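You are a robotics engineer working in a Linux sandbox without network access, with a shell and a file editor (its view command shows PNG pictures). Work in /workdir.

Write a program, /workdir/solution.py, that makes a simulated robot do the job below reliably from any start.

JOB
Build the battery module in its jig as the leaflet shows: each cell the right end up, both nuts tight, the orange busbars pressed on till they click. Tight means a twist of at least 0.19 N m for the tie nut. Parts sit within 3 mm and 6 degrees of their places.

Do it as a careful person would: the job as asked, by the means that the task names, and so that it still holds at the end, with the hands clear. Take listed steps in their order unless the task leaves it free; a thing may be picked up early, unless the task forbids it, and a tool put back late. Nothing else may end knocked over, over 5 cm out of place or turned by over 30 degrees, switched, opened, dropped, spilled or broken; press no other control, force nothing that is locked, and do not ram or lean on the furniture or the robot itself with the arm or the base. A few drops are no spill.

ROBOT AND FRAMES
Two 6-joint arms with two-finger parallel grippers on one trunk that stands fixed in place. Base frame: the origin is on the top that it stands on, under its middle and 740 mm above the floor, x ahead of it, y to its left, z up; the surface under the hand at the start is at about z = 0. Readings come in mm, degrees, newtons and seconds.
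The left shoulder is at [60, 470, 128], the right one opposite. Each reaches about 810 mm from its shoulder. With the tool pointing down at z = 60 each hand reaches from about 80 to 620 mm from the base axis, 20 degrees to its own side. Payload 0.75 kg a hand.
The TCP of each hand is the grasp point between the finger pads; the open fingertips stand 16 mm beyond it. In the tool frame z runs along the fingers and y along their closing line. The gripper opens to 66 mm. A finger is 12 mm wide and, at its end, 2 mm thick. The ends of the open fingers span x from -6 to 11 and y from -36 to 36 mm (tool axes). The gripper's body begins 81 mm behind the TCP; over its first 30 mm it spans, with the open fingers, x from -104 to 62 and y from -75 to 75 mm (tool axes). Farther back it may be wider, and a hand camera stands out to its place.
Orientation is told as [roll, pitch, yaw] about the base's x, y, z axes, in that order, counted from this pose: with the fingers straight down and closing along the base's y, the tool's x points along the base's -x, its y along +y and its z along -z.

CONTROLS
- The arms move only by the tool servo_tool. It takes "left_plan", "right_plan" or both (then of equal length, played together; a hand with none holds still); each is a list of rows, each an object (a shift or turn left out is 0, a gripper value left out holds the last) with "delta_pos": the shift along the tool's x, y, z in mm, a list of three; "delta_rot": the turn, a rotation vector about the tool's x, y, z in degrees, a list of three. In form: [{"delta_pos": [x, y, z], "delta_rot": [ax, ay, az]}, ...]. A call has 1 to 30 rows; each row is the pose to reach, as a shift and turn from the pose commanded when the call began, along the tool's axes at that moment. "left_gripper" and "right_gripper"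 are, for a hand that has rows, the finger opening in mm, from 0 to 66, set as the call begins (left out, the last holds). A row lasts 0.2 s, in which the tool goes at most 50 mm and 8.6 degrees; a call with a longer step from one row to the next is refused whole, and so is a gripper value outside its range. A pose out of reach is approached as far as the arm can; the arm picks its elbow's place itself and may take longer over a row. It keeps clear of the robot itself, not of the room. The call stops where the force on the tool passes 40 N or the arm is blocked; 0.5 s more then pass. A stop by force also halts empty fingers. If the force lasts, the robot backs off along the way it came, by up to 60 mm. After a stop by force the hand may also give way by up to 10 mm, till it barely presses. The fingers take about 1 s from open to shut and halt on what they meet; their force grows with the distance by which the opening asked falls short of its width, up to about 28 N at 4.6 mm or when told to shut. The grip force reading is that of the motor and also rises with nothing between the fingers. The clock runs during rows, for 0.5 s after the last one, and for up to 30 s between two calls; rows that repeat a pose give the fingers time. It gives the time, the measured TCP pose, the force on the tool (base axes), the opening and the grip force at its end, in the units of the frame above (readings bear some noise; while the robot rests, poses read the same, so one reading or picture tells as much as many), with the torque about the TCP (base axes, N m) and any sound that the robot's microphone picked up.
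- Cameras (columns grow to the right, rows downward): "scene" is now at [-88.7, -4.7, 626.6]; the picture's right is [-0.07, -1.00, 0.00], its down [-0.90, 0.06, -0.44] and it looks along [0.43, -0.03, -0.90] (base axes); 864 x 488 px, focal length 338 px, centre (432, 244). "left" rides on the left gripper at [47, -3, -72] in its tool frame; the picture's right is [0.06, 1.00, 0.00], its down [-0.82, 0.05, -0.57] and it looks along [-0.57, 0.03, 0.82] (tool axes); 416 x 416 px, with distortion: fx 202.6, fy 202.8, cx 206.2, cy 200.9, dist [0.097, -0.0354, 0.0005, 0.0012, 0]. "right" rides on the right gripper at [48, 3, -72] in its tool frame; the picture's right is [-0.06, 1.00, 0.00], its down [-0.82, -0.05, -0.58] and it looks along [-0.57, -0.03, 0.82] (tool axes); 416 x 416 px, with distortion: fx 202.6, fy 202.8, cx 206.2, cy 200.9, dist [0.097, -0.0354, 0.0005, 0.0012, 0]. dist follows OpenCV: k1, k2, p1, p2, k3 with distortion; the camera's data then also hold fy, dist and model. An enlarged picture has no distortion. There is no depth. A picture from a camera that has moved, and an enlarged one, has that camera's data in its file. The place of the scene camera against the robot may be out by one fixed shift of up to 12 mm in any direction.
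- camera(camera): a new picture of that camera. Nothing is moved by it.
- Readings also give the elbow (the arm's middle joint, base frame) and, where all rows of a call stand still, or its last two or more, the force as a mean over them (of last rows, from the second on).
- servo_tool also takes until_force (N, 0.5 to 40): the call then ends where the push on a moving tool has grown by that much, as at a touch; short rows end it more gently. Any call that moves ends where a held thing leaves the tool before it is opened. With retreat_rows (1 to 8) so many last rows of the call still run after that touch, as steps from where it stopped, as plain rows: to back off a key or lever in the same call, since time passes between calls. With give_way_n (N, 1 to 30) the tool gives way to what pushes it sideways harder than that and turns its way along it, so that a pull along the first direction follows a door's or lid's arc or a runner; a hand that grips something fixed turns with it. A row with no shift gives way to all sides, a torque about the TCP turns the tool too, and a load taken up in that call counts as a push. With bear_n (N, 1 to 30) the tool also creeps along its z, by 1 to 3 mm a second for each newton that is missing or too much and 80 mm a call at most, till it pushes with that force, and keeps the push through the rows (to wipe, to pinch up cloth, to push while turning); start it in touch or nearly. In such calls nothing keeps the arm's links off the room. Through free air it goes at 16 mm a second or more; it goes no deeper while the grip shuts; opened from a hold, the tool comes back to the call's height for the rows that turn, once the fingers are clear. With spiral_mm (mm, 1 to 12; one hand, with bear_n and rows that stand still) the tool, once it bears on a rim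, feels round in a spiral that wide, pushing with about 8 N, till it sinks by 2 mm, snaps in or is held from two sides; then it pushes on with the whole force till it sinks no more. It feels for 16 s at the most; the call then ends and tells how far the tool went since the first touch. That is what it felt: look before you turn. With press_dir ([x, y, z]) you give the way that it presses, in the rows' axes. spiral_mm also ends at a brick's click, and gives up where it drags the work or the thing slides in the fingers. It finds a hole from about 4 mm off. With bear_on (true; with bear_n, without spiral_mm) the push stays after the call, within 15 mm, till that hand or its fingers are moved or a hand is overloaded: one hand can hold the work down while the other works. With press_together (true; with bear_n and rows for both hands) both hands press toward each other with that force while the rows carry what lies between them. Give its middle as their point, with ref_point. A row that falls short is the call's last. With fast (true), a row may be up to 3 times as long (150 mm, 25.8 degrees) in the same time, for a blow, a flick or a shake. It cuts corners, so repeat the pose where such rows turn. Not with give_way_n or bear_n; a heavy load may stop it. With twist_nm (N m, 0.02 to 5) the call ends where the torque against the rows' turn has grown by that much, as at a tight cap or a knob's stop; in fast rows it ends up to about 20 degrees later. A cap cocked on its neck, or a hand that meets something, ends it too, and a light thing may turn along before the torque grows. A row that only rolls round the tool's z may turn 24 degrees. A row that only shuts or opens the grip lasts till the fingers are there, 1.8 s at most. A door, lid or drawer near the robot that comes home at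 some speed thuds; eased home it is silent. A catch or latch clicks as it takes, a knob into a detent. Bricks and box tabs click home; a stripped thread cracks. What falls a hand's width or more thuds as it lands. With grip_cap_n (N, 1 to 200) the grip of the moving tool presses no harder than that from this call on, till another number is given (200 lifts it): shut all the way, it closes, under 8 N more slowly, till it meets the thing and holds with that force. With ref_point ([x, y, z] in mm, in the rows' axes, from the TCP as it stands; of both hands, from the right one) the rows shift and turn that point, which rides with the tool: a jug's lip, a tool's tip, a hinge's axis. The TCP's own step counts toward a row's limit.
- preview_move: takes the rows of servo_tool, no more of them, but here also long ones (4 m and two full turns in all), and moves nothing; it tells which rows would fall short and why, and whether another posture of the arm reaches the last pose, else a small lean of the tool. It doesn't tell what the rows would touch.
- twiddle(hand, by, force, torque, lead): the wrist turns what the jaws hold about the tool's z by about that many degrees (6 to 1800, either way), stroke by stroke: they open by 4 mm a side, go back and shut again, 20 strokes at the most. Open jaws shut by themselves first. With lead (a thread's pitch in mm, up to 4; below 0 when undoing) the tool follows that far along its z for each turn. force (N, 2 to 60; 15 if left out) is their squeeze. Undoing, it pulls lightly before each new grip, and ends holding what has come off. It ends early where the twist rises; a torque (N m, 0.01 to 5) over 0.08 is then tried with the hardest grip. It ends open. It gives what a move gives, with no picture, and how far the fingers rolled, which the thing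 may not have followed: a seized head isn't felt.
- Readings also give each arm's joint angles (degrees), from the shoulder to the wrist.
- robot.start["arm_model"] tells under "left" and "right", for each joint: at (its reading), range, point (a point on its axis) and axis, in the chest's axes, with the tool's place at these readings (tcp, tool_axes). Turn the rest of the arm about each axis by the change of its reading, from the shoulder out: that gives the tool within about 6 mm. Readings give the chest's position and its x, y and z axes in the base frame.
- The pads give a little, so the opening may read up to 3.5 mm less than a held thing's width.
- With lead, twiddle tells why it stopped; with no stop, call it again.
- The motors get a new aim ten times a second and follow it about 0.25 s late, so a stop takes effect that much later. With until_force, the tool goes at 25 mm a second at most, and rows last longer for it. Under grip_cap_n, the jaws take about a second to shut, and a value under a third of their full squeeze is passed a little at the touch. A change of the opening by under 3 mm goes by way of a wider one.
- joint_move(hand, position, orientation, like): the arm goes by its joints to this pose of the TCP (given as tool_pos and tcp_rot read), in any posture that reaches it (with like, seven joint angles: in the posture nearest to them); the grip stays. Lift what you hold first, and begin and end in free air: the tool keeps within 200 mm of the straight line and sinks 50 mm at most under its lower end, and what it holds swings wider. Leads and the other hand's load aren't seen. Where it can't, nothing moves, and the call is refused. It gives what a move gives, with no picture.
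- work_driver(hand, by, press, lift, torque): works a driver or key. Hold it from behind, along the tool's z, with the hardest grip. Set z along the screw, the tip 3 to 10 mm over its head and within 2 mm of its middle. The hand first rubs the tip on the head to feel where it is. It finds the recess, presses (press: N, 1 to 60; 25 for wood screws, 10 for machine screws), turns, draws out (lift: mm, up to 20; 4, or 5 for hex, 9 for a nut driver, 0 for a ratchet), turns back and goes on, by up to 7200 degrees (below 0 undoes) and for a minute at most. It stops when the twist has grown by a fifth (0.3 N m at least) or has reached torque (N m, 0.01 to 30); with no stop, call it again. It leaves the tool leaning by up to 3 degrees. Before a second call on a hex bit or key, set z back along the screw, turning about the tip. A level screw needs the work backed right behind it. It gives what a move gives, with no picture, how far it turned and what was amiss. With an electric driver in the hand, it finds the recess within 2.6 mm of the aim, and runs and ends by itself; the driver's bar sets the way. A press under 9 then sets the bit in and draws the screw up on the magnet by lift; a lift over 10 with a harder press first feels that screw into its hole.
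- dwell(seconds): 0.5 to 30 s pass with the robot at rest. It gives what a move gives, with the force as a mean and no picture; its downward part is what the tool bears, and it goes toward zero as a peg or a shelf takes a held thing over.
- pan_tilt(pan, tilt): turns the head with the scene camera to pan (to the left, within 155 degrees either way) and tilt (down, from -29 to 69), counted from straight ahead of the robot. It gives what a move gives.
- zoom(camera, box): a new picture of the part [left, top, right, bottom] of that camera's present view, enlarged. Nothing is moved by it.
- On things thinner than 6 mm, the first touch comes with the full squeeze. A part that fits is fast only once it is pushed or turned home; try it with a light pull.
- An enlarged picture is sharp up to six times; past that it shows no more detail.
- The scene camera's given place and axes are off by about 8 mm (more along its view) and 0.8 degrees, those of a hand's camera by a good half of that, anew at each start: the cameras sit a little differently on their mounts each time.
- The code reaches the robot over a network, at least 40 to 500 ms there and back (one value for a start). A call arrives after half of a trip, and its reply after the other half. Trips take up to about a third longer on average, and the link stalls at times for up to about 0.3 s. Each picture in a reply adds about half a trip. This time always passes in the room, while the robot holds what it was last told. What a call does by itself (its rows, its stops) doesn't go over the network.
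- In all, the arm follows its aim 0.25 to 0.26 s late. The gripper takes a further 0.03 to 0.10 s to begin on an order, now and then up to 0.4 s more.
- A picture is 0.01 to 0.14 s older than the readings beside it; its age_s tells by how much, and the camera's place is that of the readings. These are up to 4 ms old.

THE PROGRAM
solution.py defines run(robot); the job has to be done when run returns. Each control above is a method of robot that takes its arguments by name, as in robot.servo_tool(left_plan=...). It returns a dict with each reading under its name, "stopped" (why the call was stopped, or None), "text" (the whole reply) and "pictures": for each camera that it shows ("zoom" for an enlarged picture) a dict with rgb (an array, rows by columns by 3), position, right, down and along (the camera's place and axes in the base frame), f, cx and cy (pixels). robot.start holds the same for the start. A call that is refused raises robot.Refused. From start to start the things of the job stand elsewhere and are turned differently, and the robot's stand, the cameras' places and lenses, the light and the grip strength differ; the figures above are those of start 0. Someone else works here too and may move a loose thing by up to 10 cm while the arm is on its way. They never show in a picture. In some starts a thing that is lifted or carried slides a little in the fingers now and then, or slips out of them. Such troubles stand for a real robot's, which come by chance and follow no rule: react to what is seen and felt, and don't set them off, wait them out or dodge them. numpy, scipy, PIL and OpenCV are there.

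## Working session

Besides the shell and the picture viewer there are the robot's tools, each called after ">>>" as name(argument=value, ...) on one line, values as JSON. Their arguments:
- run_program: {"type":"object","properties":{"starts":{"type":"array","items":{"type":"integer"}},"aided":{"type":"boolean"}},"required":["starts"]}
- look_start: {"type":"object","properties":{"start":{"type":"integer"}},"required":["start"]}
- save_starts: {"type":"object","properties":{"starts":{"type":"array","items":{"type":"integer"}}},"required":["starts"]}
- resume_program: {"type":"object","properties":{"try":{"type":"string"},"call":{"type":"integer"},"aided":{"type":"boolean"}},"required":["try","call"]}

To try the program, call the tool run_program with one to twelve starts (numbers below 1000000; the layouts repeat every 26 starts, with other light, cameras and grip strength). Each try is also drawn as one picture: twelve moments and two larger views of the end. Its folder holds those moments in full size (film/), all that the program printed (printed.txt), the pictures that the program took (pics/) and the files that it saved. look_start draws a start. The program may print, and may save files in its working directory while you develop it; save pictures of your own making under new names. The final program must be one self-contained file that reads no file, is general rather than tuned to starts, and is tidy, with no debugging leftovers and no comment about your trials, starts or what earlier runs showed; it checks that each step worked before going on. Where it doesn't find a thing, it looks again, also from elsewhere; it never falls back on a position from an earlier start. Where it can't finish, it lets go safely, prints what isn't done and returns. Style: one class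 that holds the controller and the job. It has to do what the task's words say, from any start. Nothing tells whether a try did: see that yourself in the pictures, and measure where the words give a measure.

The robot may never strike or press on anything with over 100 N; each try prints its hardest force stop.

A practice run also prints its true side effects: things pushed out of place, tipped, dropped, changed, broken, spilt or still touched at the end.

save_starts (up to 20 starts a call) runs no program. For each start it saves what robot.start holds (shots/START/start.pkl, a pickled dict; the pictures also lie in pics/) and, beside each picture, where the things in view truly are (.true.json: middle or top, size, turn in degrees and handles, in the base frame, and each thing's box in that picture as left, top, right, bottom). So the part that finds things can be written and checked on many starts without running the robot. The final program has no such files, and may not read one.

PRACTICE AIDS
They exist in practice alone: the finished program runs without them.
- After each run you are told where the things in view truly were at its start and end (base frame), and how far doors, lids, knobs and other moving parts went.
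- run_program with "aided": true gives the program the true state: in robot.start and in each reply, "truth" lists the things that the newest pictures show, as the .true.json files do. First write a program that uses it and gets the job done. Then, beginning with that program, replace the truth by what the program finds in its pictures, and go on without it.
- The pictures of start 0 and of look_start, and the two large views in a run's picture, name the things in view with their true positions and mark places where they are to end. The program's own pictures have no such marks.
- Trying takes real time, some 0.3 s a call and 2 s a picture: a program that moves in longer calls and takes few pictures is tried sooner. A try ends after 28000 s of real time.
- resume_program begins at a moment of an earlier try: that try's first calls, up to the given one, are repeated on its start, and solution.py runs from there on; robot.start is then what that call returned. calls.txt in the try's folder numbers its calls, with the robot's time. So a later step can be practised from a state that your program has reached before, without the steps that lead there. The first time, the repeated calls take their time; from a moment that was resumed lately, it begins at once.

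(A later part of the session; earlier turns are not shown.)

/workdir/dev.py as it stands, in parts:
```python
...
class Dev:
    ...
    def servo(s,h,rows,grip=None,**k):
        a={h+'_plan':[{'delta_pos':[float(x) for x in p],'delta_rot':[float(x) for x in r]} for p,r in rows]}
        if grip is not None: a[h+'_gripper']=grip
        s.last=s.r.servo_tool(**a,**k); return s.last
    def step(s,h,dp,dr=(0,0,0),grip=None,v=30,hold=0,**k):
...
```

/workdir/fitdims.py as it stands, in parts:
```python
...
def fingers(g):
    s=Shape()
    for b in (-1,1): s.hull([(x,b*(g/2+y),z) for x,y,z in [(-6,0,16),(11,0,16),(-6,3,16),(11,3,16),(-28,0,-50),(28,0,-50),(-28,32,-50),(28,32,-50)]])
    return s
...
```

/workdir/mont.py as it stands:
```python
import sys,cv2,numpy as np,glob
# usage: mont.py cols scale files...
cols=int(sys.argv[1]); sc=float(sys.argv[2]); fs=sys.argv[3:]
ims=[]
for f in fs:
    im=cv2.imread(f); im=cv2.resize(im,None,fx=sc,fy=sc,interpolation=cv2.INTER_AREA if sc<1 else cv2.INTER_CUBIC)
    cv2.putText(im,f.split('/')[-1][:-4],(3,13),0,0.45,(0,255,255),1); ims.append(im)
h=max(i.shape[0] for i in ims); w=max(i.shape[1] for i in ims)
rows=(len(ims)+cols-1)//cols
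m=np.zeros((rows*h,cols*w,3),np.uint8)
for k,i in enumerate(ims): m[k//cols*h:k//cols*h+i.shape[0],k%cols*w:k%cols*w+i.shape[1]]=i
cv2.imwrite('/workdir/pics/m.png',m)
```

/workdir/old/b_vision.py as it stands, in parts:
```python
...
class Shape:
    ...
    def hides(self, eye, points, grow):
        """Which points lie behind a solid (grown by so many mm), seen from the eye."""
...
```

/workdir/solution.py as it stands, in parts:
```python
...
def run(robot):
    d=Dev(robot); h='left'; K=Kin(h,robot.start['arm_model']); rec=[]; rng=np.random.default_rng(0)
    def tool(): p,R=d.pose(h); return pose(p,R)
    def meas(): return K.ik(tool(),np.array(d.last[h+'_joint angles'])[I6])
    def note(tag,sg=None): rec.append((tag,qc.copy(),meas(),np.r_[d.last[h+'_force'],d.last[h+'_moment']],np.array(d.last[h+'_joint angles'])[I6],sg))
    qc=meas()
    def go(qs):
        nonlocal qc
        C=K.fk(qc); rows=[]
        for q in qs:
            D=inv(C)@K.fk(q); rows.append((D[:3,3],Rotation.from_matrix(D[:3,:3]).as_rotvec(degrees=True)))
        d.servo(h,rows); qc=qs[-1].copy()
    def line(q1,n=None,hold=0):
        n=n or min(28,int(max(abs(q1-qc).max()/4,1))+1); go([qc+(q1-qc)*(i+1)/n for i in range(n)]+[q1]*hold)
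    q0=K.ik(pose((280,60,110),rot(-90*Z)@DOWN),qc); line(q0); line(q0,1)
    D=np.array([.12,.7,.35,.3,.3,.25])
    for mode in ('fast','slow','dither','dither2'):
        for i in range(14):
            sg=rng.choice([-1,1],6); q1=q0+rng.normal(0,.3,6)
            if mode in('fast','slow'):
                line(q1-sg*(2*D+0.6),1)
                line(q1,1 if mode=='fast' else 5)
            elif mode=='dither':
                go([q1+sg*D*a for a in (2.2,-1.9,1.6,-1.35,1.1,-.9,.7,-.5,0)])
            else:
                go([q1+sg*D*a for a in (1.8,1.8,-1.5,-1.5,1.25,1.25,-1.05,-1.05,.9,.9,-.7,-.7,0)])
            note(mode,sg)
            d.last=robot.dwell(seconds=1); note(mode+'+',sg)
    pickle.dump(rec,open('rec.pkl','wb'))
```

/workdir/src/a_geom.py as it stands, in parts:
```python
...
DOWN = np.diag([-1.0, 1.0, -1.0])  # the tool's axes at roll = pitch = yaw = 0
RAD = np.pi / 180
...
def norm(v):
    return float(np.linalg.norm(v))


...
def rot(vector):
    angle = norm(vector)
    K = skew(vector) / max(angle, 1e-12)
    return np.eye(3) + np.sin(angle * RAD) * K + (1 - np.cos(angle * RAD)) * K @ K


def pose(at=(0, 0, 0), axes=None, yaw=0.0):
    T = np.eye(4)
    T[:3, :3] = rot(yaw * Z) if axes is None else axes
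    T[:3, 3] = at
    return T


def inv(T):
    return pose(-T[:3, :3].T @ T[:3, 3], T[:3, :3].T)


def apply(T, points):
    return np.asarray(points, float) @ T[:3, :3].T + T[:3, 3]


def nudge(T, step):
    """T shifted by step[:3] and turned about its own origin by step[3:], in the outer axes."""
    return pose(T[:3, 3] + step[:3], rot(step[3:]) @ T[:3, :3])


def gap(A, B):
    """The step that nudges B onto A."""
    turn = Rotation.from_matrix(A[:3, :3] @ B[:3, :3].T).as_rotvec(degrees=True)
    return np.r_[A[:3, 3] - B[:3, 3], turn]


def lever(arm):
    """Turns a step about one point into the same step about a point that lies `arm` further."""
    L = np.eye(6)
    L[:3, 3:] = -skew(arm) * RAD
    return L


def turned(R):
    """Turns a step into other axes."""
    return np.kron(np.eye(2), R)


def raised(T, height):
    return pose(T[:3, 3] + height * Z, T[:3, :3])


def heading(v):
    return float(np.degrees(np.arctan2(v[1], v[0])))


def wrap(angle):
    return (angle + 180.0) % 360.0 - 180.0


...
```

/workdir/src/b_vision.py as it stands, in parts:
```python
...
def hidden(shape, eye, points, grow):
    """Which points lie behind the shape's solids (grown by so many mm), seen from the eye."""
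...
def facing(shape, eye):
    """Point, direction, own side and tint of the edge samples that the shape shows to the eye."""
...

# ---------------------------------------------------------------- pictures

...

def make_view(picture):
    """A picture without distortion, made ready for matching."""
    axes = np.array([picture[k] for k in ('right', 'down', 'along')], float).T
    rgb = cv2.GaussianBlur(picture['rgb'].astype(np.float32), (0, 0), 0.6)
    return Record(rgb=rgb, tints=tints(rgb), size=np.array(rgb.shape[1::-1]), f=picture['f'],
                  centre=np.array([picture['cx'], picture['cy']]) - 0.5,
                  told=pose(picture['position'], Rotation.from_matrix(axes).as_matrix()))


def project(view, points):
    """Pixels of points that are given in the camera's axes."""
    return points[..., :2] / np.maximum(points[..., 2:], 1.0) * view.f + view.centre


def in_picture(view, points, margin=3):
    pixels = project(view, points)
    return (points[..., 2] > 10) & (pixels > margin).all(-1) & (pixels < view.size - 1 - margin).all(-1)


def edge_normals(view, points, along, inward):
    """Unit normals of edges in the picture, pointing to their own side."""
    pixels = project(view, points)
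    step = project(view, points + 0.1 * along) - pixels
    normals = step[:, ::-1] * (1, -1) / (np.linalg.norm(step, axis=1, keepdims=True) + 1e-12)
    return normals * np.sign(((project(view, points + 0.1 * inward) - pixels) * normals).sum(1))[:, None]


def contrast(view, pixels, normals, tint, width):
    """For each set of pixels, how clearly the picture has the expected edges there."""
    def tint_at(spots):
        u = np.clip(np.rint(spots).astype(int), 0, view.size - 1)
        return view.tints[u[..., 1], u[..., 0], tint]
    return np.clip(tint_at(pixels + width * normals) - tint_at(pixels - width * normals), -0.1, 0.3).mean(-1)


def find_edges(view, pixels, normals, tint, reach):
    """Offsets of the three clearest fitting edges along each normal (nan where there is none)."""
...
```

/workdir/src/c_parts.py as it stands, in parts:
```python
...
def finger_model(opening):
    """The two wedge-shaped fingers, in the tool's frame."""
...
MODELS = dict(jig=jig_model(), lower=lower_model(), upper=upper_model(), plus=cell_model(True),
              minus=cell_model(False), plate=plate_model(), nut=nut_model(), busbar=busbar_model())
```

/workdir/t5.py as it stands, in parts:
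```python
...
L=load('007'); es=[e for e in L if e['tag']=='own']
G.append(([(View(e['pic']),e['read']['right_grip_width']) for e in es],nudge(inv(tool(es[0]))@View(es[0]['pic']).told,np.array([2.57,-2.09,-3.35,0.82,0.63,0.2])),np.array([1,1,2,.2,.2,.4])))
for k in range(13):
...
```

View /workdir/pics/m.png

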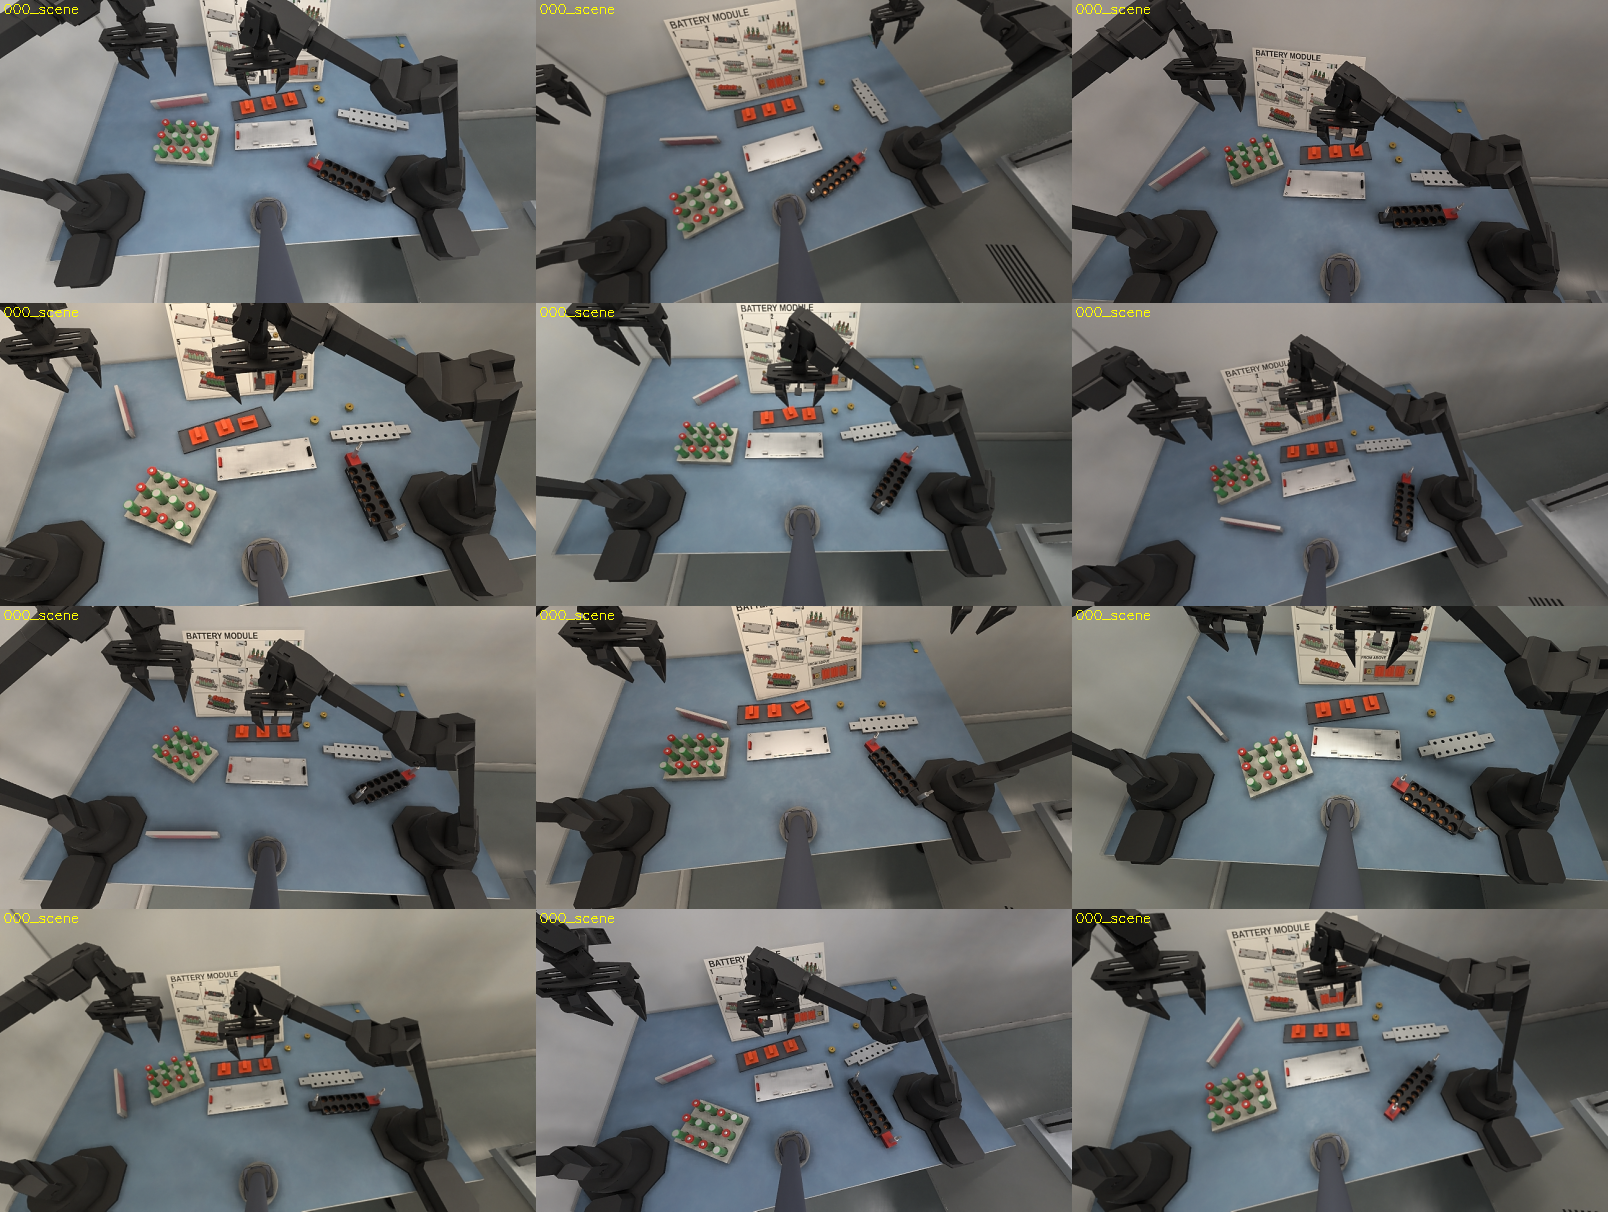

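```bash
cd /workdir && cat > src/b2_fit.py <<'E'


def pixel_rates(view, points, origin):
    """How the pixels of a body's points move with a step of the body about its origin."""
    x, y, z = points.T
    by_point = view.f / z[:, None, None] * np.stack([np.c_[z / z, 0 * z, -x / z], np.c_[0 * z, z / z, -y / z]], 1)
    return np.concatenate([by_point, np.cross((points - origin)[:, None], by_point) * RAD], 2)


def rough_step(view, samples, start, cov):
    """The likely step from start that lays the edges best onto the picture, by a narrowing random search."""
    points, along, inward, tint = (part[::len(part) // 120 + 1] for part in samples)
    points, R = apply(start, points), start[:3, :3]
    normals, pixels = edge_normals(view, points, along @ R.T, inward @ R.T), project(view, points)
    root = np.linalg.cholesky(cov)
    rates = pixel_rates(view, points, start[:3, 3]) @ root
    across = np.einsum('ni,nij->nj', normals, rates)
    power, axes = np.linalg.eigh(across.T @ across / len(points))
    spread, rates = np.sqrt(np.maximum(power, 1e-9)), rates @ axes
    if spread.max() < 1.0:
        return np.zeros(6)
    random = np.random.default_rng(0)
    draws = 1.4 * random.normal(size=(4000 if spread.max() > 5 else 800, 6)) * np.minimum(spread / 3, 1)
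    draws[0] = 0
    for width in (4.0, 3.0, 2.5, 2.0, 1.5)[0 if spread.max() > 5 else 2:]:
        moved = pixels + (draws @ rates.reshape(-1, 6).T).reshape(len(draws), -1, 2)
        best = draws[np.argsort(0.001 * (draws ** 2).sum(1) - contrast(view, moved, normals, tint, width))[:30]]
        jitter = random.normal(size=(900, 6)) * np.minimum(0.5 * width / spread, 0.5)
        draws = np.vstack([best, np.repeat(best, 30, axis=0) + jitter])
    return root @ axes @ best[0]


def fit_pose(view, samples, start, cov):
    """Fits a body's pose in the camera's axes, given its expected pose and that pose's covariance.

    Gives the step from start, what the picture alone says about that step (information and pull), and
    the share of the edge samples that found their edge.
    """
    points, along, inward, tint = samples
    step, stiffness = rough_step(view, samples, start, cov), np.linalg.inv(cov)
    tolerance = max(1.0, 0.35 * view.f / np.median(apply(start, points)[:, 2]))
    for reach in tolerance * np.array([4.0, 3.0, 2.0, 2.0]):
        T = nudge(start, step)
        seen, R, first = apply(T, points), T[:3, :3], step
        normals = edge_normals(view, seen, along @ R.T, inward @ R.T)
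        rates = np.einsum('ni,nij->nj', normals, pixel_rates(view, seen, T[:3, 3]))
        offsets = np.nan_to_num(find_edges(view, project(view, seen), normals, tint, reach), nan=99.0)
        for _ in range(4):
            misses = offsets - (rates @ (step - first))[:, None]
            miss = misses[np.arange(len(misses)), abs(misses).argmin(1)]
            weight = np.maximum(1 - (miss / reach) ** 2, 0) ** 2 * min(1.0, 80 / len(miss)) / (0.5 * tolerance) ** 2
            information = rates.T @ (rates * weight[:, None])
            pull = rates.T @ (weight * miss) + information @ step
            step = np.linalg.solve(information + stiffness, pull)
    return Record(step=step, information=information, pull=pull, share=np.mean(abs(miss) < tolerance),
                  surprise=np.sqrt(step @ stiffness @ step))
E
cat > src/d_kin.py <<'E'


# ---------------------------------------------------------------- the arms

JOINTS = [0, 1, 3, 4, 5, 6]  # the entries of a joint reading that move
FRICTION = np.array([0.16, 0.9, 0.35, 0.17, 0.2, 0.22])  # how far each joint trails its aim, to begin with
LEAST_BEND = 22.0  # of the elbow


def make_chain(description, chest):
    def column(key):
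        return np.array(description[key], float)[JOINTS]
    low, high = column('range').T + [[3.0], [-3.0]]
    low[2] = LEAST_BEND
    axes = Rotation.from_matrix(np.array(description['tool_axes']).T).as_matrix()
    return Record(rest=column('at'), low=low, high=high, points=column('point') + chest,
                  axes=column('axis') / np.linalg.norm(column('axis'), axis=1, keepdims=True),
                  tool=pose(np.add(description['tcp'], chest), axes))


def forward(chain, q):
    """The tool's pose at these joint angles, and its step for a degree of each joint."""
    T, points, axes = np.eye(4), [], []
    for point, axis, angle in zip(chain.points, chain.axes, q - chain.rest):
        points.append(apply(T, point))
        axes.append(T[:3, :3] @ axis)
        R = rot(axis * angle)
        T = T @ pose(point - R @ point, R)
    T = T @ chain.tool
    return T, np.c_[np.cross(axes, T[:3, 3] - points) * RAD, axes].T


def inverse(chain, goal, q):
    """Joint angles near q that bring the tool as near to the goal as the joints' ranges let it come."""
    for _ in range(25):
        T, rates = forward(chain, q)
        miss, free = gap(goal, T), np.ones(6, bool)
        for _ in range(2):
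            step = np.linalg.solve((rates * free).T @ (rates * free) + 1e-3 * np.eye(6), (rates * free).T @ miss)
            free &= ~((q <= chain.low) & (step < 0) | (q >= chain.high) & (step > 0))
        q = np.clip(q + step / max(1.0, abs(step).max() / 15), chain.low, chain.high)
        if abs(step).max() < 2e-3:
            break
    return q


def posture(chain, goal):
    """Joint angles for a goal, with the elbow up and the wrist not flipped."""
    q = np.array([0.0, 15.0, 80.0, 0.0, 85.0, 0.0])
    now, wanted = (heading(apply(T, -200 * Z) - chain.points[0]) for T in (forward(chain, q)[0], goal))
    q[0] = wrap(wanted - now) * chain.axes[0, 2]
    T, rates = forward(chain, q)
    q[5] = wrap(heading(goal[:3, 1]) - heading(T[:3, 1])) * rates[5, 5]
    return inverse(chain, goal, np.clip(q, chain.low, chain.high))


def straight(chain, q, goal, pace):
    """Joint angles along a straight move, `pace` mm apart at most."""
    start = forward(chain, q)[0]
    step, path = gap(goal, start), [q]
    count = int(max(norm(step[:3]) / pace, norm(step[3:]) / 4)) + 1
    for share in np.arange(1, count + 1) / count:
        path.append(inverse(chain, nudge(start, share * step), path[-1]))
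    return path[1:]


def swing(chain, start, end, underside):
    """Joint angles along a free move on which the points `underside` sink no lower than at its ends."""
    def lowest(T):
        return apply(T, underside)[:, 2].min()
    A, B = forward(chain, start)[0], forward(chain, end)[0]
    count = int(max(norm(A[:3, 3] - B[:3, 3]) / 30, abs(end - start).max() / 6)) + 1
    path = []
    for share in np.arange(1, count + 1) / count:
        q = start + share * (end - start)
        T = forward(chain, q)[0]
        path.append(inverse(chain, raised(T, (1 - share) * lowest(A) + share * lowest(B) - lowest(T)), q))
    return path


def within_steps(chain, aims):
    """The tool's poses for a list of joint aims, with more put in where a row would be too long."""
    poses = [forward(chain, aims[0])[0]]
    for before, after in zip(aims, aims[1:]):
        step = gap(forward(chain, after)[0], poses[-1])
        count = int(max(norm(step[:3]) / 46, norm(step[3:]) / 8)) + 1
        poses += [forward(chain, before + (after - before) * k / count)[0] for k in range(1, count + 1)]
    return poses[1:]


def row(shift=(0, 0, 0), turn=(0, 0, 0)):
    return {'delta_pos': [float(v) for v in shift], 'delta_rot': [float(v) for v in turn]}


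def hand_pose(at, yaw, tilt=0.0):
    """The tool at a point with its camera toward yaw; a tilt leans the wrist toward that side."""
    return pose(at, rot((yaw + 180) * Z) @ DOWN @ rot(tilt * Y))
E
cat > src/e_core.py <<'E'


class Assembler:
    """Estimates where everything is, steers the arms and does the job."""

    def __init__(self, robot):
        self.robot = robot
        self.bodies, self.cov = [], np.zeros((0, 0))
        self.head = self.add_body('scene')
        self.arms = [self.add_arm(name, side) for name, side in (('left', 1), ('right', -1))]
        self.parts = []
        self.take_in(robot.start)

    # ------------------------------------------------------------ the filter
    # A body has a pose T in its parent's frame and six entries in the filter: a shift and a turn.

    def add_body(self, kind, parent=None, T=None, doubt=np.zeros(6)):
        size = len(self.cov)
        body = Record(kind=kind, slot=slice(size, size + 6), shape=MODELS.get(kind), arm=None, floor=-99.0)
        self.bodies.append(body)
        self.cov = np.pad(self.cov, (0, 6))
        self.put(body, parent, np.eye(4) if T is None else T, doubt)
        return body

    def add_arm(self, name, side):
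        start = self.robot.start
        chain = make_chain(start['arm_model'][name], start['chest position'])
        arm = Record(name=name, side=side, chain=chain, q=chain.rest, aim=None, load=None, opening=None,
                     sag=np.zeros(6), friction=FRICTION.copy(), offsets=np.zeros(6))
        arm.base = self.add_body('base', doubt=[1.0, 1.0, 1.0, 0.1, 0.1, 0.1])
        arm.joints = self.add_body('joints', arm.base, doubt=np.full(6, 1.5))
        arm.joints.arm = arm
        arm.tool = self.add_body('tool', arm.joints, doubt=WOBBLE)
        arm.fingers = self.add_body('fingers', arm.tool)
        arm.mount = inv(read_pose(start, name)) @ camera_pose(start['pictures'][name])
        arm.camera = self.add_body(name, arm.tool, arm.mount, [4.5, 4.5, 5.0, 0.6, 0.6, 0.6])
        return arm

    def put(self, body, parent, T, doubt):
        """Forgets what was known about a body's pose and begins anew."""
        body.parent, body.T = parent, T
        self.cov[body.slot] = self.cov[:, body.slot] = 0.0
        self.loosen(body, doubt)

    def loosen(self, body, doubt):
        self.cov[body.slot, body.slot] += np.diag(np.square(doubt))

    def locate(self, body):
        """A body's pose in the base frame, and its step for each entry of the filter."""
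        if body is None:
            return np.eye(4), np.zeros((6, len(self.cov)))
        outer, rates = self.locate(body.parent)
        inner, own = forward(body.arm.chain, body.arm.q + body.arm.offsets) if body.arm else (body.T, np.eye(6))
        T = outer @ inner
        rates = lever(T[:3, 3] - outer[:3, 3]) @ rates
        rates[:, body.slot] += turned(outer[:3, :3]) @ own
        return T, rates

    def where(self, body):
        return self.locate(body)[0]

    def between(self, frame, body):
        """Like locate, but in the frame of another body."""
        (A, by_frame), (B, by_body) = self.locate(frame), self.locate(body)
        return inv(A) @ B, turned(A[:3, :3].T) @ (by_body - lever(B[:3, 3] - A[:3, 3]) @ by_frame)

    def hand_over(self, body, parent, doubt):
        """From now on the body moves with another parent."""
        T, rates = self.between(parent, body)
        change = np.eye(len(self.cov))
        change[body.slot] = rates
        body.parent, body.T, self.cov = parent, T, change @ self.cov @ change.T
        self.loosen(body, doubt)

    def correct(self, rates, information, pull, noise):
        """Takes in a measurement of six values that change with the filter's entries at these rates."""
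        shared = self.cov @ rates.T
        gain = shared @ np.linalg.inv(np.eye(6) + information @ (rates @ shared + noise))
        self.cov = self.cov - gain @ information @ shared.T
        self.cov = (self.cov + self.cov.T) / 2
        for body, step in zip(self.bodies, (gain @ pull).reshape(-1, 6)):
            if body.arm:
                body.arm.offsets = body.arm.offsets + step
            else:
                body.T = nudge(body.T, step)

    def moved_to(self, arm, T):
        """Notes a reading of the tool's pose; the part of its error that depends on the posture fades."""
        q = inverse(arm.chain, T, arm.q)
        step = gap(T, forward(arm.chain, arm.q)[0])
        keep = np.exp(-(norm(step[:3]) + 2 * norm(step[3:])) / WOBBLE_RANGE)
        arm.q, arm.tool.T = q, nudge(np.eye(4), keep * gap(arm.tool.T, np.eye(4)))
        self.cov[arm.tool.slot] *= keep
        self.cov[:, arm.tool.slot] *= keep
        self.loosen(arm.tool, WOBBLE * np.sqrt(1 - keep ** 2))

    # ------------------------------------------------------------ seeing

    def picture(self, camera, points=None):
        """A view from a camera, enlarged around the given points of the base frame."""
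        whole = LENSES['hand'] if camera is not self.head else self.head_lens
        box = [0, 0, *whole.size]
        if points is not None:
            box = frame_around(whole, apply(inv(self.where(camera)), points), 2.0 if camera is not self.head else 5.0)
        view = make_view(self.robot.zoom(camera=camera.kind, box=[int(v) for v in box])['pictures']['zoom'])
        view.camera = camera
        for arm in self.arms:
            if arm.camera is camera:
                self.moved_to(arm, view.told @ inv(arm.mount))
        return view

    def visible(self, view, body):
        """The edge samples of a body that nothing known hides."""
        camera, T = self.where(view.camera), self.where(body)
        samples = facing(body.shape, apply(inv(T), camera[:3, 3]))
        points = apply(T, samples[0])
        shown = in_picture(view, apply(inv(camera), points)) & (points[:, 2] > body.floor)
        for other in self.parts + [arm.fingers for arm in self.arms]:
            if other is not body and shown.any():
                inward = inv(self.where(other))
                shown[shown] = ~hidden(other.shape, apply(inward, camera[:3, 3]), apply(inward, points[shown]), 1.0)
        return [column[shown] for column in samples]

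    def match(self, view, body):
        """Looks for a body where it is expected in a view, and takes in what is seen of it."""
        samples = self.visible(view, body)
        if len(samples[0]) < 14:
            return None
        expected, rates = self.between(view.camera, body)
        noise = np.diag(np.square([0.1 + 0.0005 * norm(expected[:3, 3])] * 3 + [0.1] * 3))
        fit = fit_pose(view, samples, expected, rates @ self.cov @ rates.T + noise)
        found = fit.share > LEAST_SHARE and fit.surprise < 5.5
        self.note_match(view, body, samples, expected, fit, found)
        if found:
            self.correct(rates, fit.information, fit.pull, noise)
        return found

    def note_match(self, *what):
        pass

    def look(self, camera, bodies, points=None):
        """One picture, matched against each body: True if seen, False if not there, None if out of sight."""
        view = self.picture(camera, points)
        return [self.match(view, body) for body in bodies]

    # ------------------------------------------------------------ moving

    def take_in(self, reply):
        self.reply = reply
        for arm in self.arms:
            self.moved_to(arm, read_pose(reply, arm.name))
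            opening = reply[arm.name + '_grip_width']
            if arm.opening is None or abs(opening - arm.opening) > 0.2:
                arm.opening, arm.fingers.shape = opening, finger_model(opening)

    def call(self, control, **arguments):
        self.take_in(getattr(self.robot, control)(**arguments))
        return self.reply

    def as_read(self, arm, goal):
        """The pose that the arm reads when its tool truly is at the goal."""
        inner = inv(arm.base.T) @ goal @ inv(arm.tool.T)
        chain = Record(**{**vars(arm.chain), 'rest': arm.chain.rest - arm.offsets})
        return chain, inner

    def set_aim(self, arm):
        """Gives the arm a known aim again, about where it stands; rows count from the aim."""
        arm.aim = inverse(arm.chain, forward(arm.chain, arm.q + arm.sag)[0], arm.q)
        T = forward(arm.chain, arm.aim)[0]
        angles = Rotation.from_matrix(T[:3, :3] @ DOWN).as_euler('xyz', degrees=True)
        self.call('joint_move', hand=arm.name, position=T[:3, 3].tolist(), orientation=angles.tolist(),
                  like=np.insert(arm.q, 2, 0.0).tolist())

    def play(self, arm, aims, opening=None, **options):
        """Sends joint aims as rows; False if the arm was stopped on the way."""
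        poses = within_steps(arm.chain, [arm.aim] + aims)
        start = forward(arm.chain, arm.aim)[0]
        if opening is not None:
            options[arm.name + '_gripper'] = float(opening)
        for first in range(0, len(poses), 30):
            steps = [gap(inv(start) @ T, np.eye(4)) for T in poses[first:first + 30]]
            reply = self.call('servo_tool', **{arm.name + '_plan': [row(s[:3], s[3:]) for s in steps]}, **options)
            if reply['stopped']:
                arm.aim = arm.q + arm.sag
                return False
            start = start @ nudge(np.eye(4), steps[-1])
        arm.aim = aims[-1]
        return True

    def follow(self, arm, path, opening=None, free=True):
        """Leads each joint along a path by as much as it trails; free moves also teach how much that is."""
        start, steps = arm.q, np.diff([arm.q] + path, axis=0)
        ways = np.clip(steps * len(path) / 0.08, -1, 1)
        leads = arm.sag + arm.friction * ways
        aims = [start + leads[0]] + list(path + leads) + [path[-1] + leads[-1]]
        done = self.play(arm, aims, opening)
        self.note_move(arm, start, path[-1], ways[-1], free)
        if done and free:
            miss = (path[-1] - arm.q) * abs(ways[-1])
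            far = abs(path[-1] - start).max() > 10
            arm.sag = arm.sag + (0.4 if far else 0.25) * miss
            arm.friction = np.clip(arm.friction + 0.12 * miss * ways[-1], 0.4 * FRICTION, 2 * FRICTION)
        return done

    def note_move(self, *what):
        pass

    def move(self, arm, goal, pace=20.0, opening=None, free=True):
        """A straight move of the tool."""
        chain, inner = self.as_read(arm, goal)
        return self.follow(arm, straight(chain, arm.q, inner, pace), opening, free)

    def underside(self, arm):
        """The outer points of the hand and its load, in the tool's frame."""
        load = [apply(arm.load.T, arm.load.shape.corners)] if arm.load else []
        return np.vstack([arm.fingers.shape.corners] + load)

    def travel(self, arm, goal, opening=None):
        """Up, across above everything on the table, and down."""
        chain, inner = self.as_read(arm, goal)
        points = self.underside(arm)

        def above(T):
            return raised(T, max(0.0, CLEAR_HEIGHT - apply(T, points)[:, 2].min()))
        up = straight(chain, arm.q, above(forward(chain, arm.q)[0]), 25.0)
        over = posture(chain, above(inner))
        if not self.follow(arm, up + swing(chain, up[-1], over, points) + straight(chain, over, inner, 20.0), opening):
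            raise RuntimeError(f'the {arm.name} arm was stopped on its way')

    def grip(self, arm, opening, rows=5):
        self.play(arm, [arm.aim] * rows, opening)

    def park(self, arm):
        self.travel(arm, hand_pose((330, 470 * arm.side, 230), 180))
E
python - <<'E'
import re
p='/workdir/src/b_vision.py'; s=open(p).read()
s=s.replace('''def make_view(picture):
    """A picture without distortion, made ready for matching."""
    axes = np.array([picture[k] for k in ('right', 'down', 'along')], float).T
''','''def camera_pose(picture):
    axes = np.array([picture[k] for k in ('right', 'down', 'along')], float).T
    return pose(picture['position'], Rotation.from_matrix(axes).as_matrix())


def make_view(picture):
    """A picture without distortion, made ready for matching."""
''').replace('''                  centre=np.array([picture['cx'], picture['cy']]) - 0.5,
                  told=pose(picture['position'], Rotation.from_matrix(axes).as_matrix()))''','''                  centre=np.array([picture['cx'], picture['cy']]) - 0.5, told=camera_pose(picture))''')
s=s.replace('''def edge_normals(''','''def frame_around(view, points, most):
    """A box of the view's own shape around points in the camera's axes, enlarging by `most` at the most."""
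    pixels = np.clip(project(view, points), 0, view.size)
    low, high = pixels.min(0), pixels.max(0)
    size = view.size * np.clip(((high - low) / view.size).max(), 1 / most, 1.0)
    corner = np.clip((low + high - size) / 2, 0, view.size - size)
    return [int(v) for v in np.r_[corner, corner + size]]


def edge_normals(''')
open(p,'w').write(s)
p='/workdir/src/d_kin.py'; s=open(p).read()
s=s.replace('''def row(''','''def read_pose(reply, name):
    axes = Rotation.from_euler('xyz', reply[name + '_tcp_rot'], degrees=True).as_matrix() @ DOWN
    return pose(reply[name + '_tool_pos'], axes)


def row(''').replace('''LEAST_BEND = 22.0  # of the elbow
''','''LEAST_BEND = 22.0  # of the elbow
WOBBLE = np.array([0.7, 0.7, 0.7, 0.25, 0.25, 0.25])  # the part of the tool's error that changes with the posture
WOBBLE_RANGE = 250.0  # over so long a move it changes
CLEAR_HEIGHT = 125.0  # above everything that stands on the table
LEAST_SHARE = 0.5  # of a body's edges that a picture has to show
''')
open(p,'w').write(s)
p='/workdir/src/e_core.py'; s=open(p).read()
s=s.replace('''        whole = LENSES['hand'] if camera is not self.head else self.head_lens
        box = [0, 0, *whole.size]
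        if points is not None:
            box = frame_around(whole, apply(inv(self.where(camera)), points), 2.0 if camera is not self.head else 5.0)
        view = make_view(self.robot.zoom(camera=camera.kind, box=[int(v) for v in box])['pictures']['zoom'])
''','''        box = [0, 0, *camera.lens.size.tolist()]
        if points is not None:
            box = frame_around(camera.lens, apply(inv(self.where(camera)), points), 5.0 if camera is self.head else 2.0)
        view = make_view(self.robot.zoom(camera=camera.kind, box=box)['pictures']['zoom'])
''').replace('''        self.parts = []
''','''        self.parts = []
        for camera in [self.head] + [arm.camera for arm in self.arms]:
            camera.lens = make_view(robot.start['pictures'][camera.kind])
''')
open(p,'w').write(s)
E
cat > build.sh <<'E'
#!/bin/sh
# build.sh [tail files...] : concatenates the sources into solution.py
cd /workdir && cat src/a_geom.py src/b_vision.py src/b2_fit.py src/c_parts.py src/d_kin.py src/e_core.py src/f_job.py "$@" > solution.py && python -m py_compile solution.py
E
chmod +x build.sh
cat > src/f_job.py <<'E'
E
cat > devtail.py <<'E'


# ================= development wrapper (not part of the final program)
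import pickle, os, time
np.set_printoptions(precision=2, suppress=True, linewidth=170)
class Counter:
    def __init__(s, robot): s.r = robot; s.n = 0; s.start = robot.start; s.Refused = robot.Refused; s.texts = open('replies.txt', 'w')
    def __getattr__(s, name):
        f = getattr(s.r, name)
        def g(**k):
            s.n += 1; r = f(**k)
            if name not in ('zoom', 'camera'):
                extra = [l for l in r['text'].split('\n') if not l.startswith(('left_', 'right_', 'chest', 'head pan', 't:'))]
                if extra or r['stopped']: s.texts.write(f"{s.n} {name} {r['stopped']} {extra}\n"); s.texts.flush()
            return r
        return g
class Dev(Assembler):
    def __init__(s, robot):
        s.moves = []; s.views = []; s.log = open('log.txt', 'w'); s.cur = None; s.t0 = time.time(); os.makedirs('v', exist_ok=True)
        super().__init__(Counter(robot))
    def say(s, *a): print(f'[{s.robot.n}]', *a, file=s.log, flush=True)
    def picture(s, camera, points=None):
        s.flush(); view = super().picture(camera, points)
        s.cur = dict(n=s.robot.n, im=None, view=view, marks=[], cam=camera.kind, matches=[], q={a.name: a.q.copy() for a in s.arms},
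                     load={a.name: a.load.kind if a.load else None for a in s.arms}, opening={a.name: a.opening for a in s.arms}, camT=s.where(camera))
        return view
    def flush(s):
        c, s.cur = s.cur, None
        if c is None: return
        v = c.pop('view'); sc = 1.5 if c['cam'] != 'scene' else 1
        raw = np.clip(v.rgb[:, :, ::-1], 0, 255).astype(np.uint8)
        im = cv2.resize(raw, None, fx=sc, fy=sc, interpolation=cv2.INTER_CUBIC)
        for uv, col in c.pop('marks'):
            for u in uv:
                if np.all(np.abs(u) < 5000): cv2.circle(im, tuple(int(round(a)) for a in ((u + 0.5) * sc - 0.5) * 16), 12, col, -1, cv2.LINE_AA, 4)
        cv2.imwrite(f"v/{c['n']:04d}.jpg", im, [1, 85])
        c.update(f=v.f, centre=v.centre, told=v.told, im=cv2.imencode('.jpg', raw, [1, 96])[1]); s.views.append(c)
    def note_match(s, view, body, samples, expected, fit, found):
        T = nudge(expected, fit.step); R = s.where(view.camera)[:3, :3]
        s.say(f'   {view.camera.kind[0]} sees {body.kind}{body.slot.start // 6} {"ok" if found else "NO"} n={len(samples[0])} share={fit.share:.2f} surp={fit.surprise:.1f} step={turned(R) @ fit.step}')
        if s.cur and s.cur['view'] is view:
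            s.cur['marks'].append((project(view, apply(T, samples[0])), (0, 255, 255) if found else (255, 0, 255)))
            s.cur['matches'].append(dict(kind=body.kind, id=body.slot.start // 6, found=found, T=T, expected=expected, info=fit.information, pull=fit.pull, share=fit.share, samples=samples, parent=body.parent.kind if body.parent else None))
    def note_move(s, arm, start, goal, way, free):
        s.moves.append(dict(n=s.robot.n, arm=arm.name, start=start.copy(), goal=goal.copy(), q=arm.q.copy(), aim=arm.aim.copy(), way=way, free=free, load=arm.load.kind if arm.load else None,
                            force=np.r_[s.reply[arm.name + '_force'], s.reply[arm.name + '_moment']], sag=arm.sag.copy(), friction=arm.friction.copy()))
        e = gap(forward(arm.chain, arm.q)[0], forward(arm.chain, goal)[0])
        s.say(f'{arm.name[0]} move {"" if free else "(contact) "}to {s.where(arm.tool)[:3, 3].round(1)} err={e} F={s.reply[arm.name + "_force"]} g={arm.opening} {s.reply["stopped"] or ""}')
    def state(s): return {k: v for k, v in vars(s).items() if k not in ('robot', 'log', 'moves', 'views', 'cur', 't0', 'reply')}
    def checkpoint(s, name):
        s.say('CHECKPOINT', name, f't={s.reply["t"]} real={time.time() - s.t0:.0f}')
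        lenses = [(c, c.lens) for c in [s.head] + [a.camera for a in s.arms]]
        for c, l in lenses: c.lens = Record(size=l.size, f=l.f, centre=l.centre)
        pickle.dump((s.robot.n, s.state(), {k: v for k, v in s.reply.items() if k != 'pictures'}), open(f'cp_{name}.pkl', 'wb'))
    def finish(s):
        s.flush(); pickle.dump(dict(moves=s.moves, views=s.views, chains={a.name: a.chain for a in s.arms}), open('dev.pkl', 'wb'))
        print(f'calls {s.robot.n} t={s.reply["t"]} real={time.time() - s.t0:.0f} cpu={time.process_time():.0f}')
def resumed(robot, path):
    s = Dev.__new__(Dev); n, state, s.reply = pickle.load(open(path, 'rb')); vars(s).update(state)
    s.moves = []; s.views = []; s.log = open('log.txt', 'w'); s.cur = None; s.t0 = time.time(); os.makedirs('v', exist_ok=True)
    s.robot = Counter(robot); s.robot.n = n
    for b in s.bodies:
        if b.kind in MODELS: b.shape = MODELS[b.kind]
    return s
E
cat > x1.py <<'E'
def run(robot):
    s = Dev(robot)
    try:
        for arm in s.arms:
            s.set_aim(arm); s.say('after set_aim', arm.q - arm.aim); s.park(arm)
            s.look(arm.camera, [arm.fingers]); s.grip(arm, 24); s.look(arm.camera, [arm.fingers], apply(s.where(arm.tool), box((-9,9),(-25,25),(-20,16)))); s.grip(arm, 66)
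            s.say('mount', gap(arm.camera.T, arm.mount))
        s.call('pan_tilt', pan=0, tilt=62)
        p = robot.camera(camera='scene')['pictures']['scene']
        s.put(s.head, None, camera_pose(p), [10, 10, 10, .7, .7, .7])
        s.picture(s.head)
        for x in ((-60, 260), (260, 580)):
            for y in ((-640, -215), (-215, 215), (215, 640)):
                s.picture(s.head, box((x[0] - 40, x[1] + 40), (y[0] - 40, y[1] + 40), (0, 70)))
        s.checkpoint('a')
    finally:
        s.finish()
E
./build.sh devtail.py x1.py
```

```text
(no output)
```

>>> run_program(starts=[0])

```text
start 0: the program ran to its end; ended at 25 s after 21 calls; force stops 0; side effects: none; picture: runs/009_start0/film.png
truly, at the start (base frame, mm): lower cell holder middle [97.0, -242.0, 47.0], turned -122.0 degrees; cooling plate middle [425.0, 291.0, 21.0], turned 95.0 degrees; upper cell holder middle [307.0, -385.0, 7.0], turned -107.0 degrees; module cell middle [252.0, 269.0, 39.0], turned -98.0 degrees; module cell middle [212.0, 319.0, 39.0], turned -51.0 degrees; module cell middle [200.0, 231.0, 39.0], turned -4.0 degrees; module cell middle [303.0, 306.0, 39.0], turned 43.0 degrees; module cell middle [285.0, 175.0, 39.0], turned 90.0 degrees; module cell middle [194.0, 188.0, 39.0], turned 137.0 degrees; module cell middle [240.0, 182.0, 39.0], turned -176.0 degrees; module cell middle [206.0, 275.0, 39.0], turned -129.0 degrees; module cell middle [246.0, 225.0, 39.0], turned -82.0 degrees; module cell middle [297.0, 263.0, 39.0], turned -35.0 degrees; module cell middle [257.0, 312.0, 39.0], turned 12.0 degrees; module cell middle [291.0, 219.0, 39.0], turned 59.0 degrees; insulated busbar middle [389.0, 51.0, 17.0], turned -81.0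 degrees
truly, at the end (base frame, mm): lower cell holder middle [97.0, -242.0, 47.0], turned -122.0 degrees; cooling plate middle [425.0, 291.0, 21.0], turned 95.0 degrees; upper cell holder middle [307.0, -385.0, 7.0], turned -107.0 degrees; module cell middle [252.0, 269.0, 39.0], turned -98.0 degrees; module cell middle [212.0, 319.0, 39.0], turned -51.0 degrees; module cell middle [200.0, 231.0, 39.0], turned -4.0 degrees; module cell middle [303.0, 306.0, 39.0], turned 43.0 degrees; module cell middle [285.0, 175.0, 39.0], turned 90.0 degrees; module cell middle [194.0, 188.0, 39.0], turned 137.0 degrees; module cell middle [240.0, 182.0, 39.0], turned -176.0 degrees; module cell middle [206.0, 275.0, 39.0], turned -129.0 degrees; module cell middle [246.0, 225.0, 39.0], turned -82.0 degrees; module cell middle [297.0, 263.0, 39.0], turned -35.0 degrees; module cell middle [257.0, 312.0, 39.0], turned 12.0 degrees; module cell middle [291.0, 219.0, 39.0], turned 59.0 degrees; insulated busbar middle [389.0, 51.0, 17.0], turned -81.0 degrees
calls 20 t=22.0 real=17 cpu=1
```

```bash
cd /workdir && cat runs/009_start0/log.txt runs/009_start0/replies.txt; head -22 runs/009_start0/calls.txt | tr '\n' ';'; python mont.py 3 0.62 runs/009_start0/v/*.jpg
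```

```text
[1] after set_aim [-0.01  0.01  0.08 -0.   -0.09 -0.01]
[2] l move to [331.5 467.5 225.4] err=[ 1.5 -2.5 -4.6 -0.1  1.  -0.1] F=[5.2, -0.7, 2.9] g=66.1 
[3]    l sees fingers4 ok n=114 share=0.99 surp=1.4 step=[-1.33  2.85  3.37 -0.33 -0.46 -0.03]
[5]    l sees fingers4 ok n=113 share=1.00 surp=1.1 step=[ 0.02 -0.05 -0.06  0.02 -0.13 -0.11]
[6] mount [-2.06 -3.29  2.87 -0.32  0.54 -0.1 ]
[7] after set_aim [0.03 0.24 0.18 0.   0.03 0.03]
[8] r move to [ 331.8 -468.3  225.5] err=[ 1.8  1.7 -4.5  0.   0.9  0. ] F=[7.7, 0.6, 3.3] g=66.0 
[9]    r sees fingers9 ok n=114 share=1.00 surp=1.7 step=[-1.79 -4.12  6.35 -0.18 -0.24 -0.14]
[11]    r sees fingers9 ok n=114 share=1.00 surp=3.0 step=[ 0.23 -0.05 -0.58 -0.03 -0.14  0.14]
[12] mount [-2.16  3.87  5.66 -0.18  0.34 -0.06]
[20] CHECKPOINT a t=22.0 real=17
2 servo_tool None ["left joints allow a turn about the tool's z of: [170.0, -170.0]"]
4 servo_tool None ["left joints allow a turn about the tool's z of: [170.0, -170.0]"]
6 servo_tool None ["left joints allow a turn about the tool's z of: [170.0, -170.0]"]
8 servo_tool None ["right joints allow a turn about the tool's z of: [170.0, -170.0]"]
10 servo_tool None ["right joints allow a turn about the tool's z of: [170.0, -170.0]"]
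12 servo_tool None ["right joints allow a turn about the tool's z of: [170.0, -170.0]"]
1 0.9 s joint_move;2 4.1 s servo_tool;3 4.3 s zoom;4 6.8 s servo_tool;5 7.1 s zoom;6 9.5 s servo_tool;7 10.5 s joint_move;8 15.3 s servo_tool;9 15.5 s zoom;10 18.0 s servo_tool;11 18.3 s zoom;12 20.7 s servo_tool;13 22.0 s pan_tilt;14 22.2 s camera;15 22.6 s zoom;16 22.9 s zoom;17 23.3 s zoom;18 23.7 s zoom;19 24.1 s zoom;20 24.5 s zoom;21 24.9 s zoom;
```

View /workdir/pics/m.png

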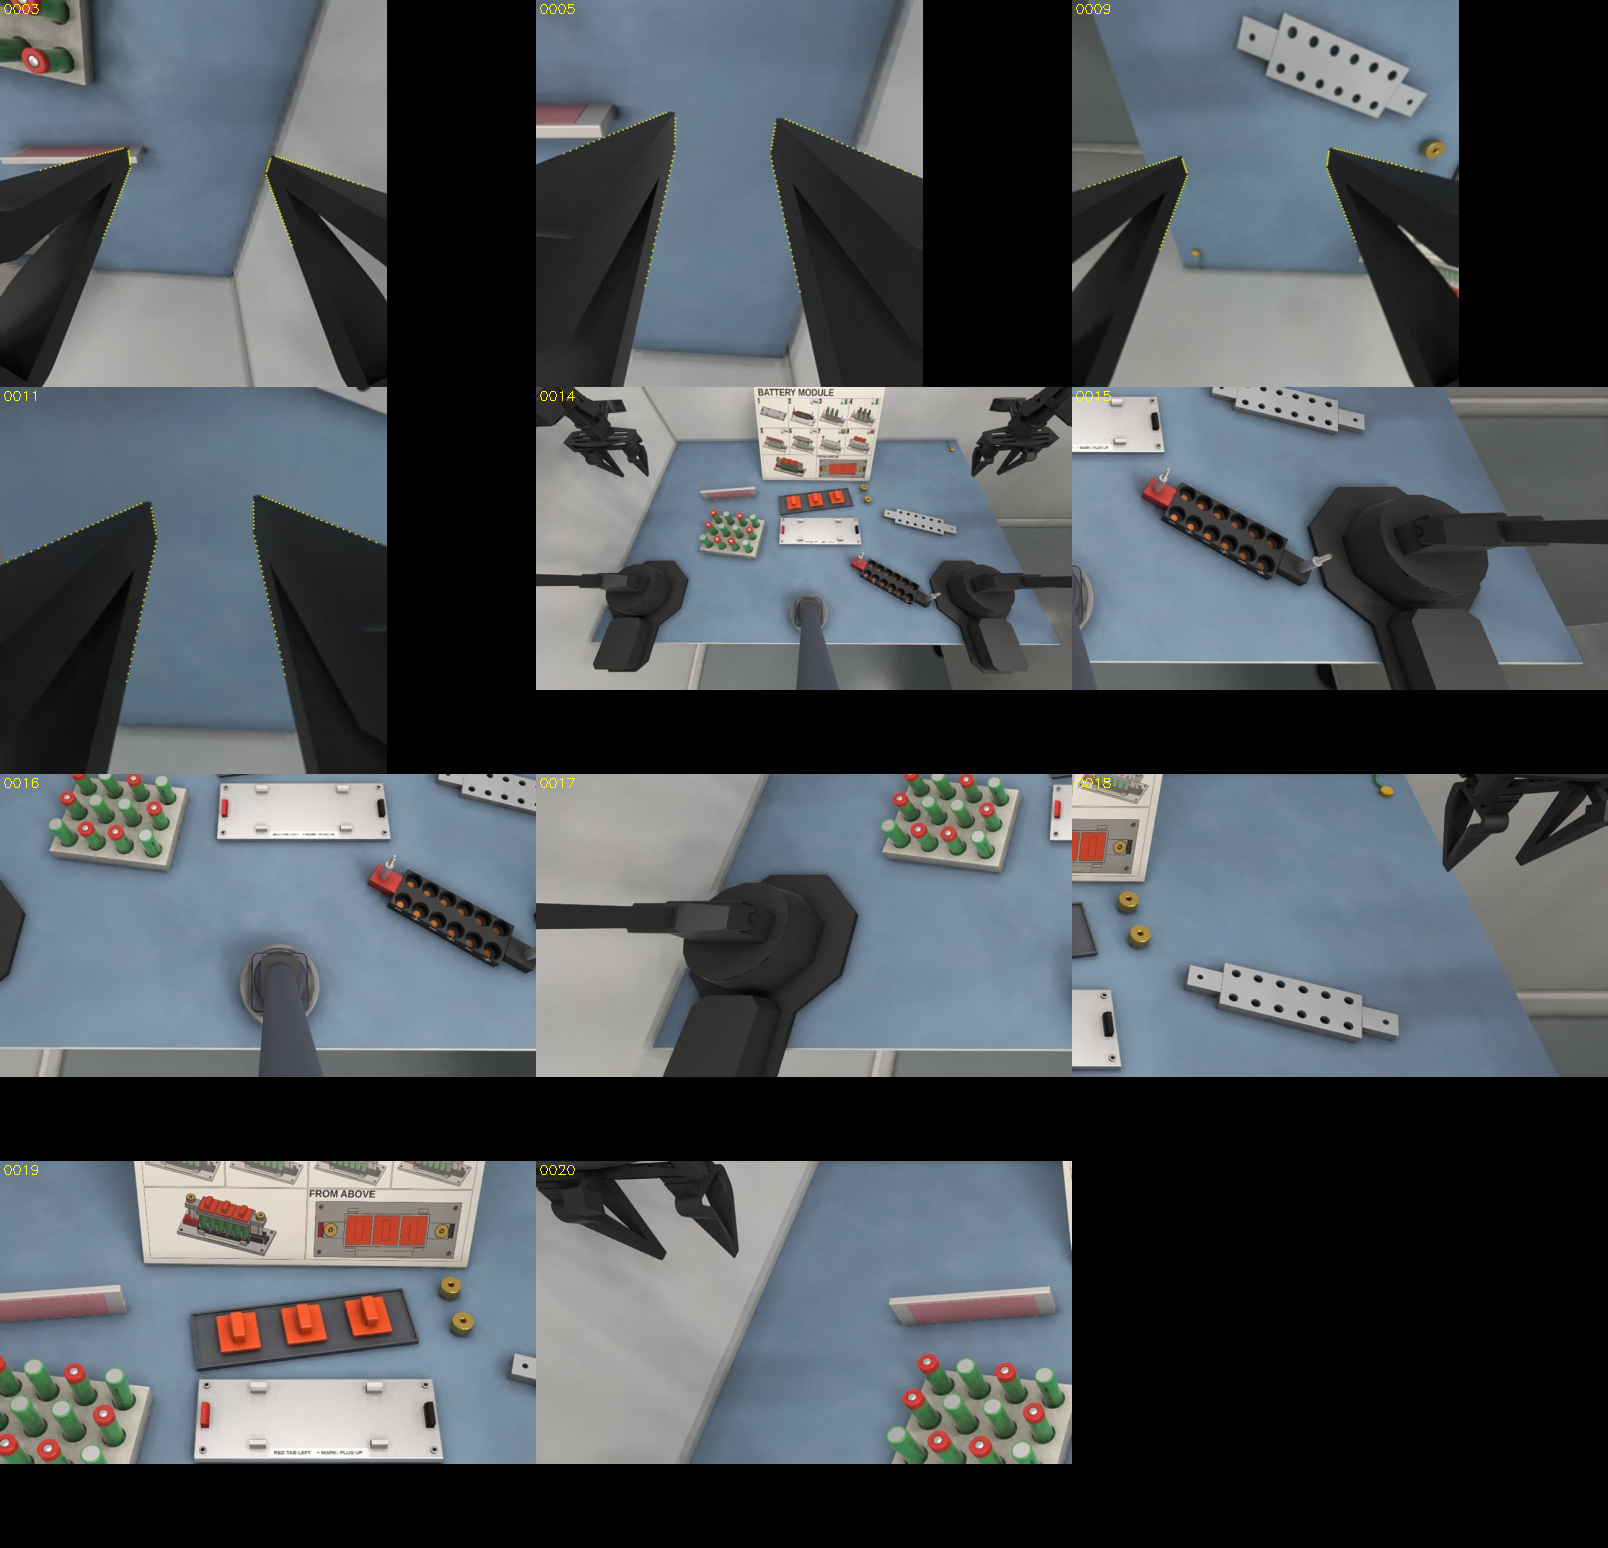

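```bash
cd /workdir && sed -i 's/hand_pose((330, 470 \* arm.side, 230), 180)/hand_pose((330, 440 * arm.side, 230), 180)/' src/e_core.py && sed -i "s/p = robot.camera(/p = s.robot.camera(/" x1.py && sed -i "s/'chest', 'head pan', 't:'))\]/'chest', 'head pan', 't:', 'left joints allow', 'right joints allow'))]/" devtail.py && ./build.sh devtail.py x1.py
```

```text
(no output)
```

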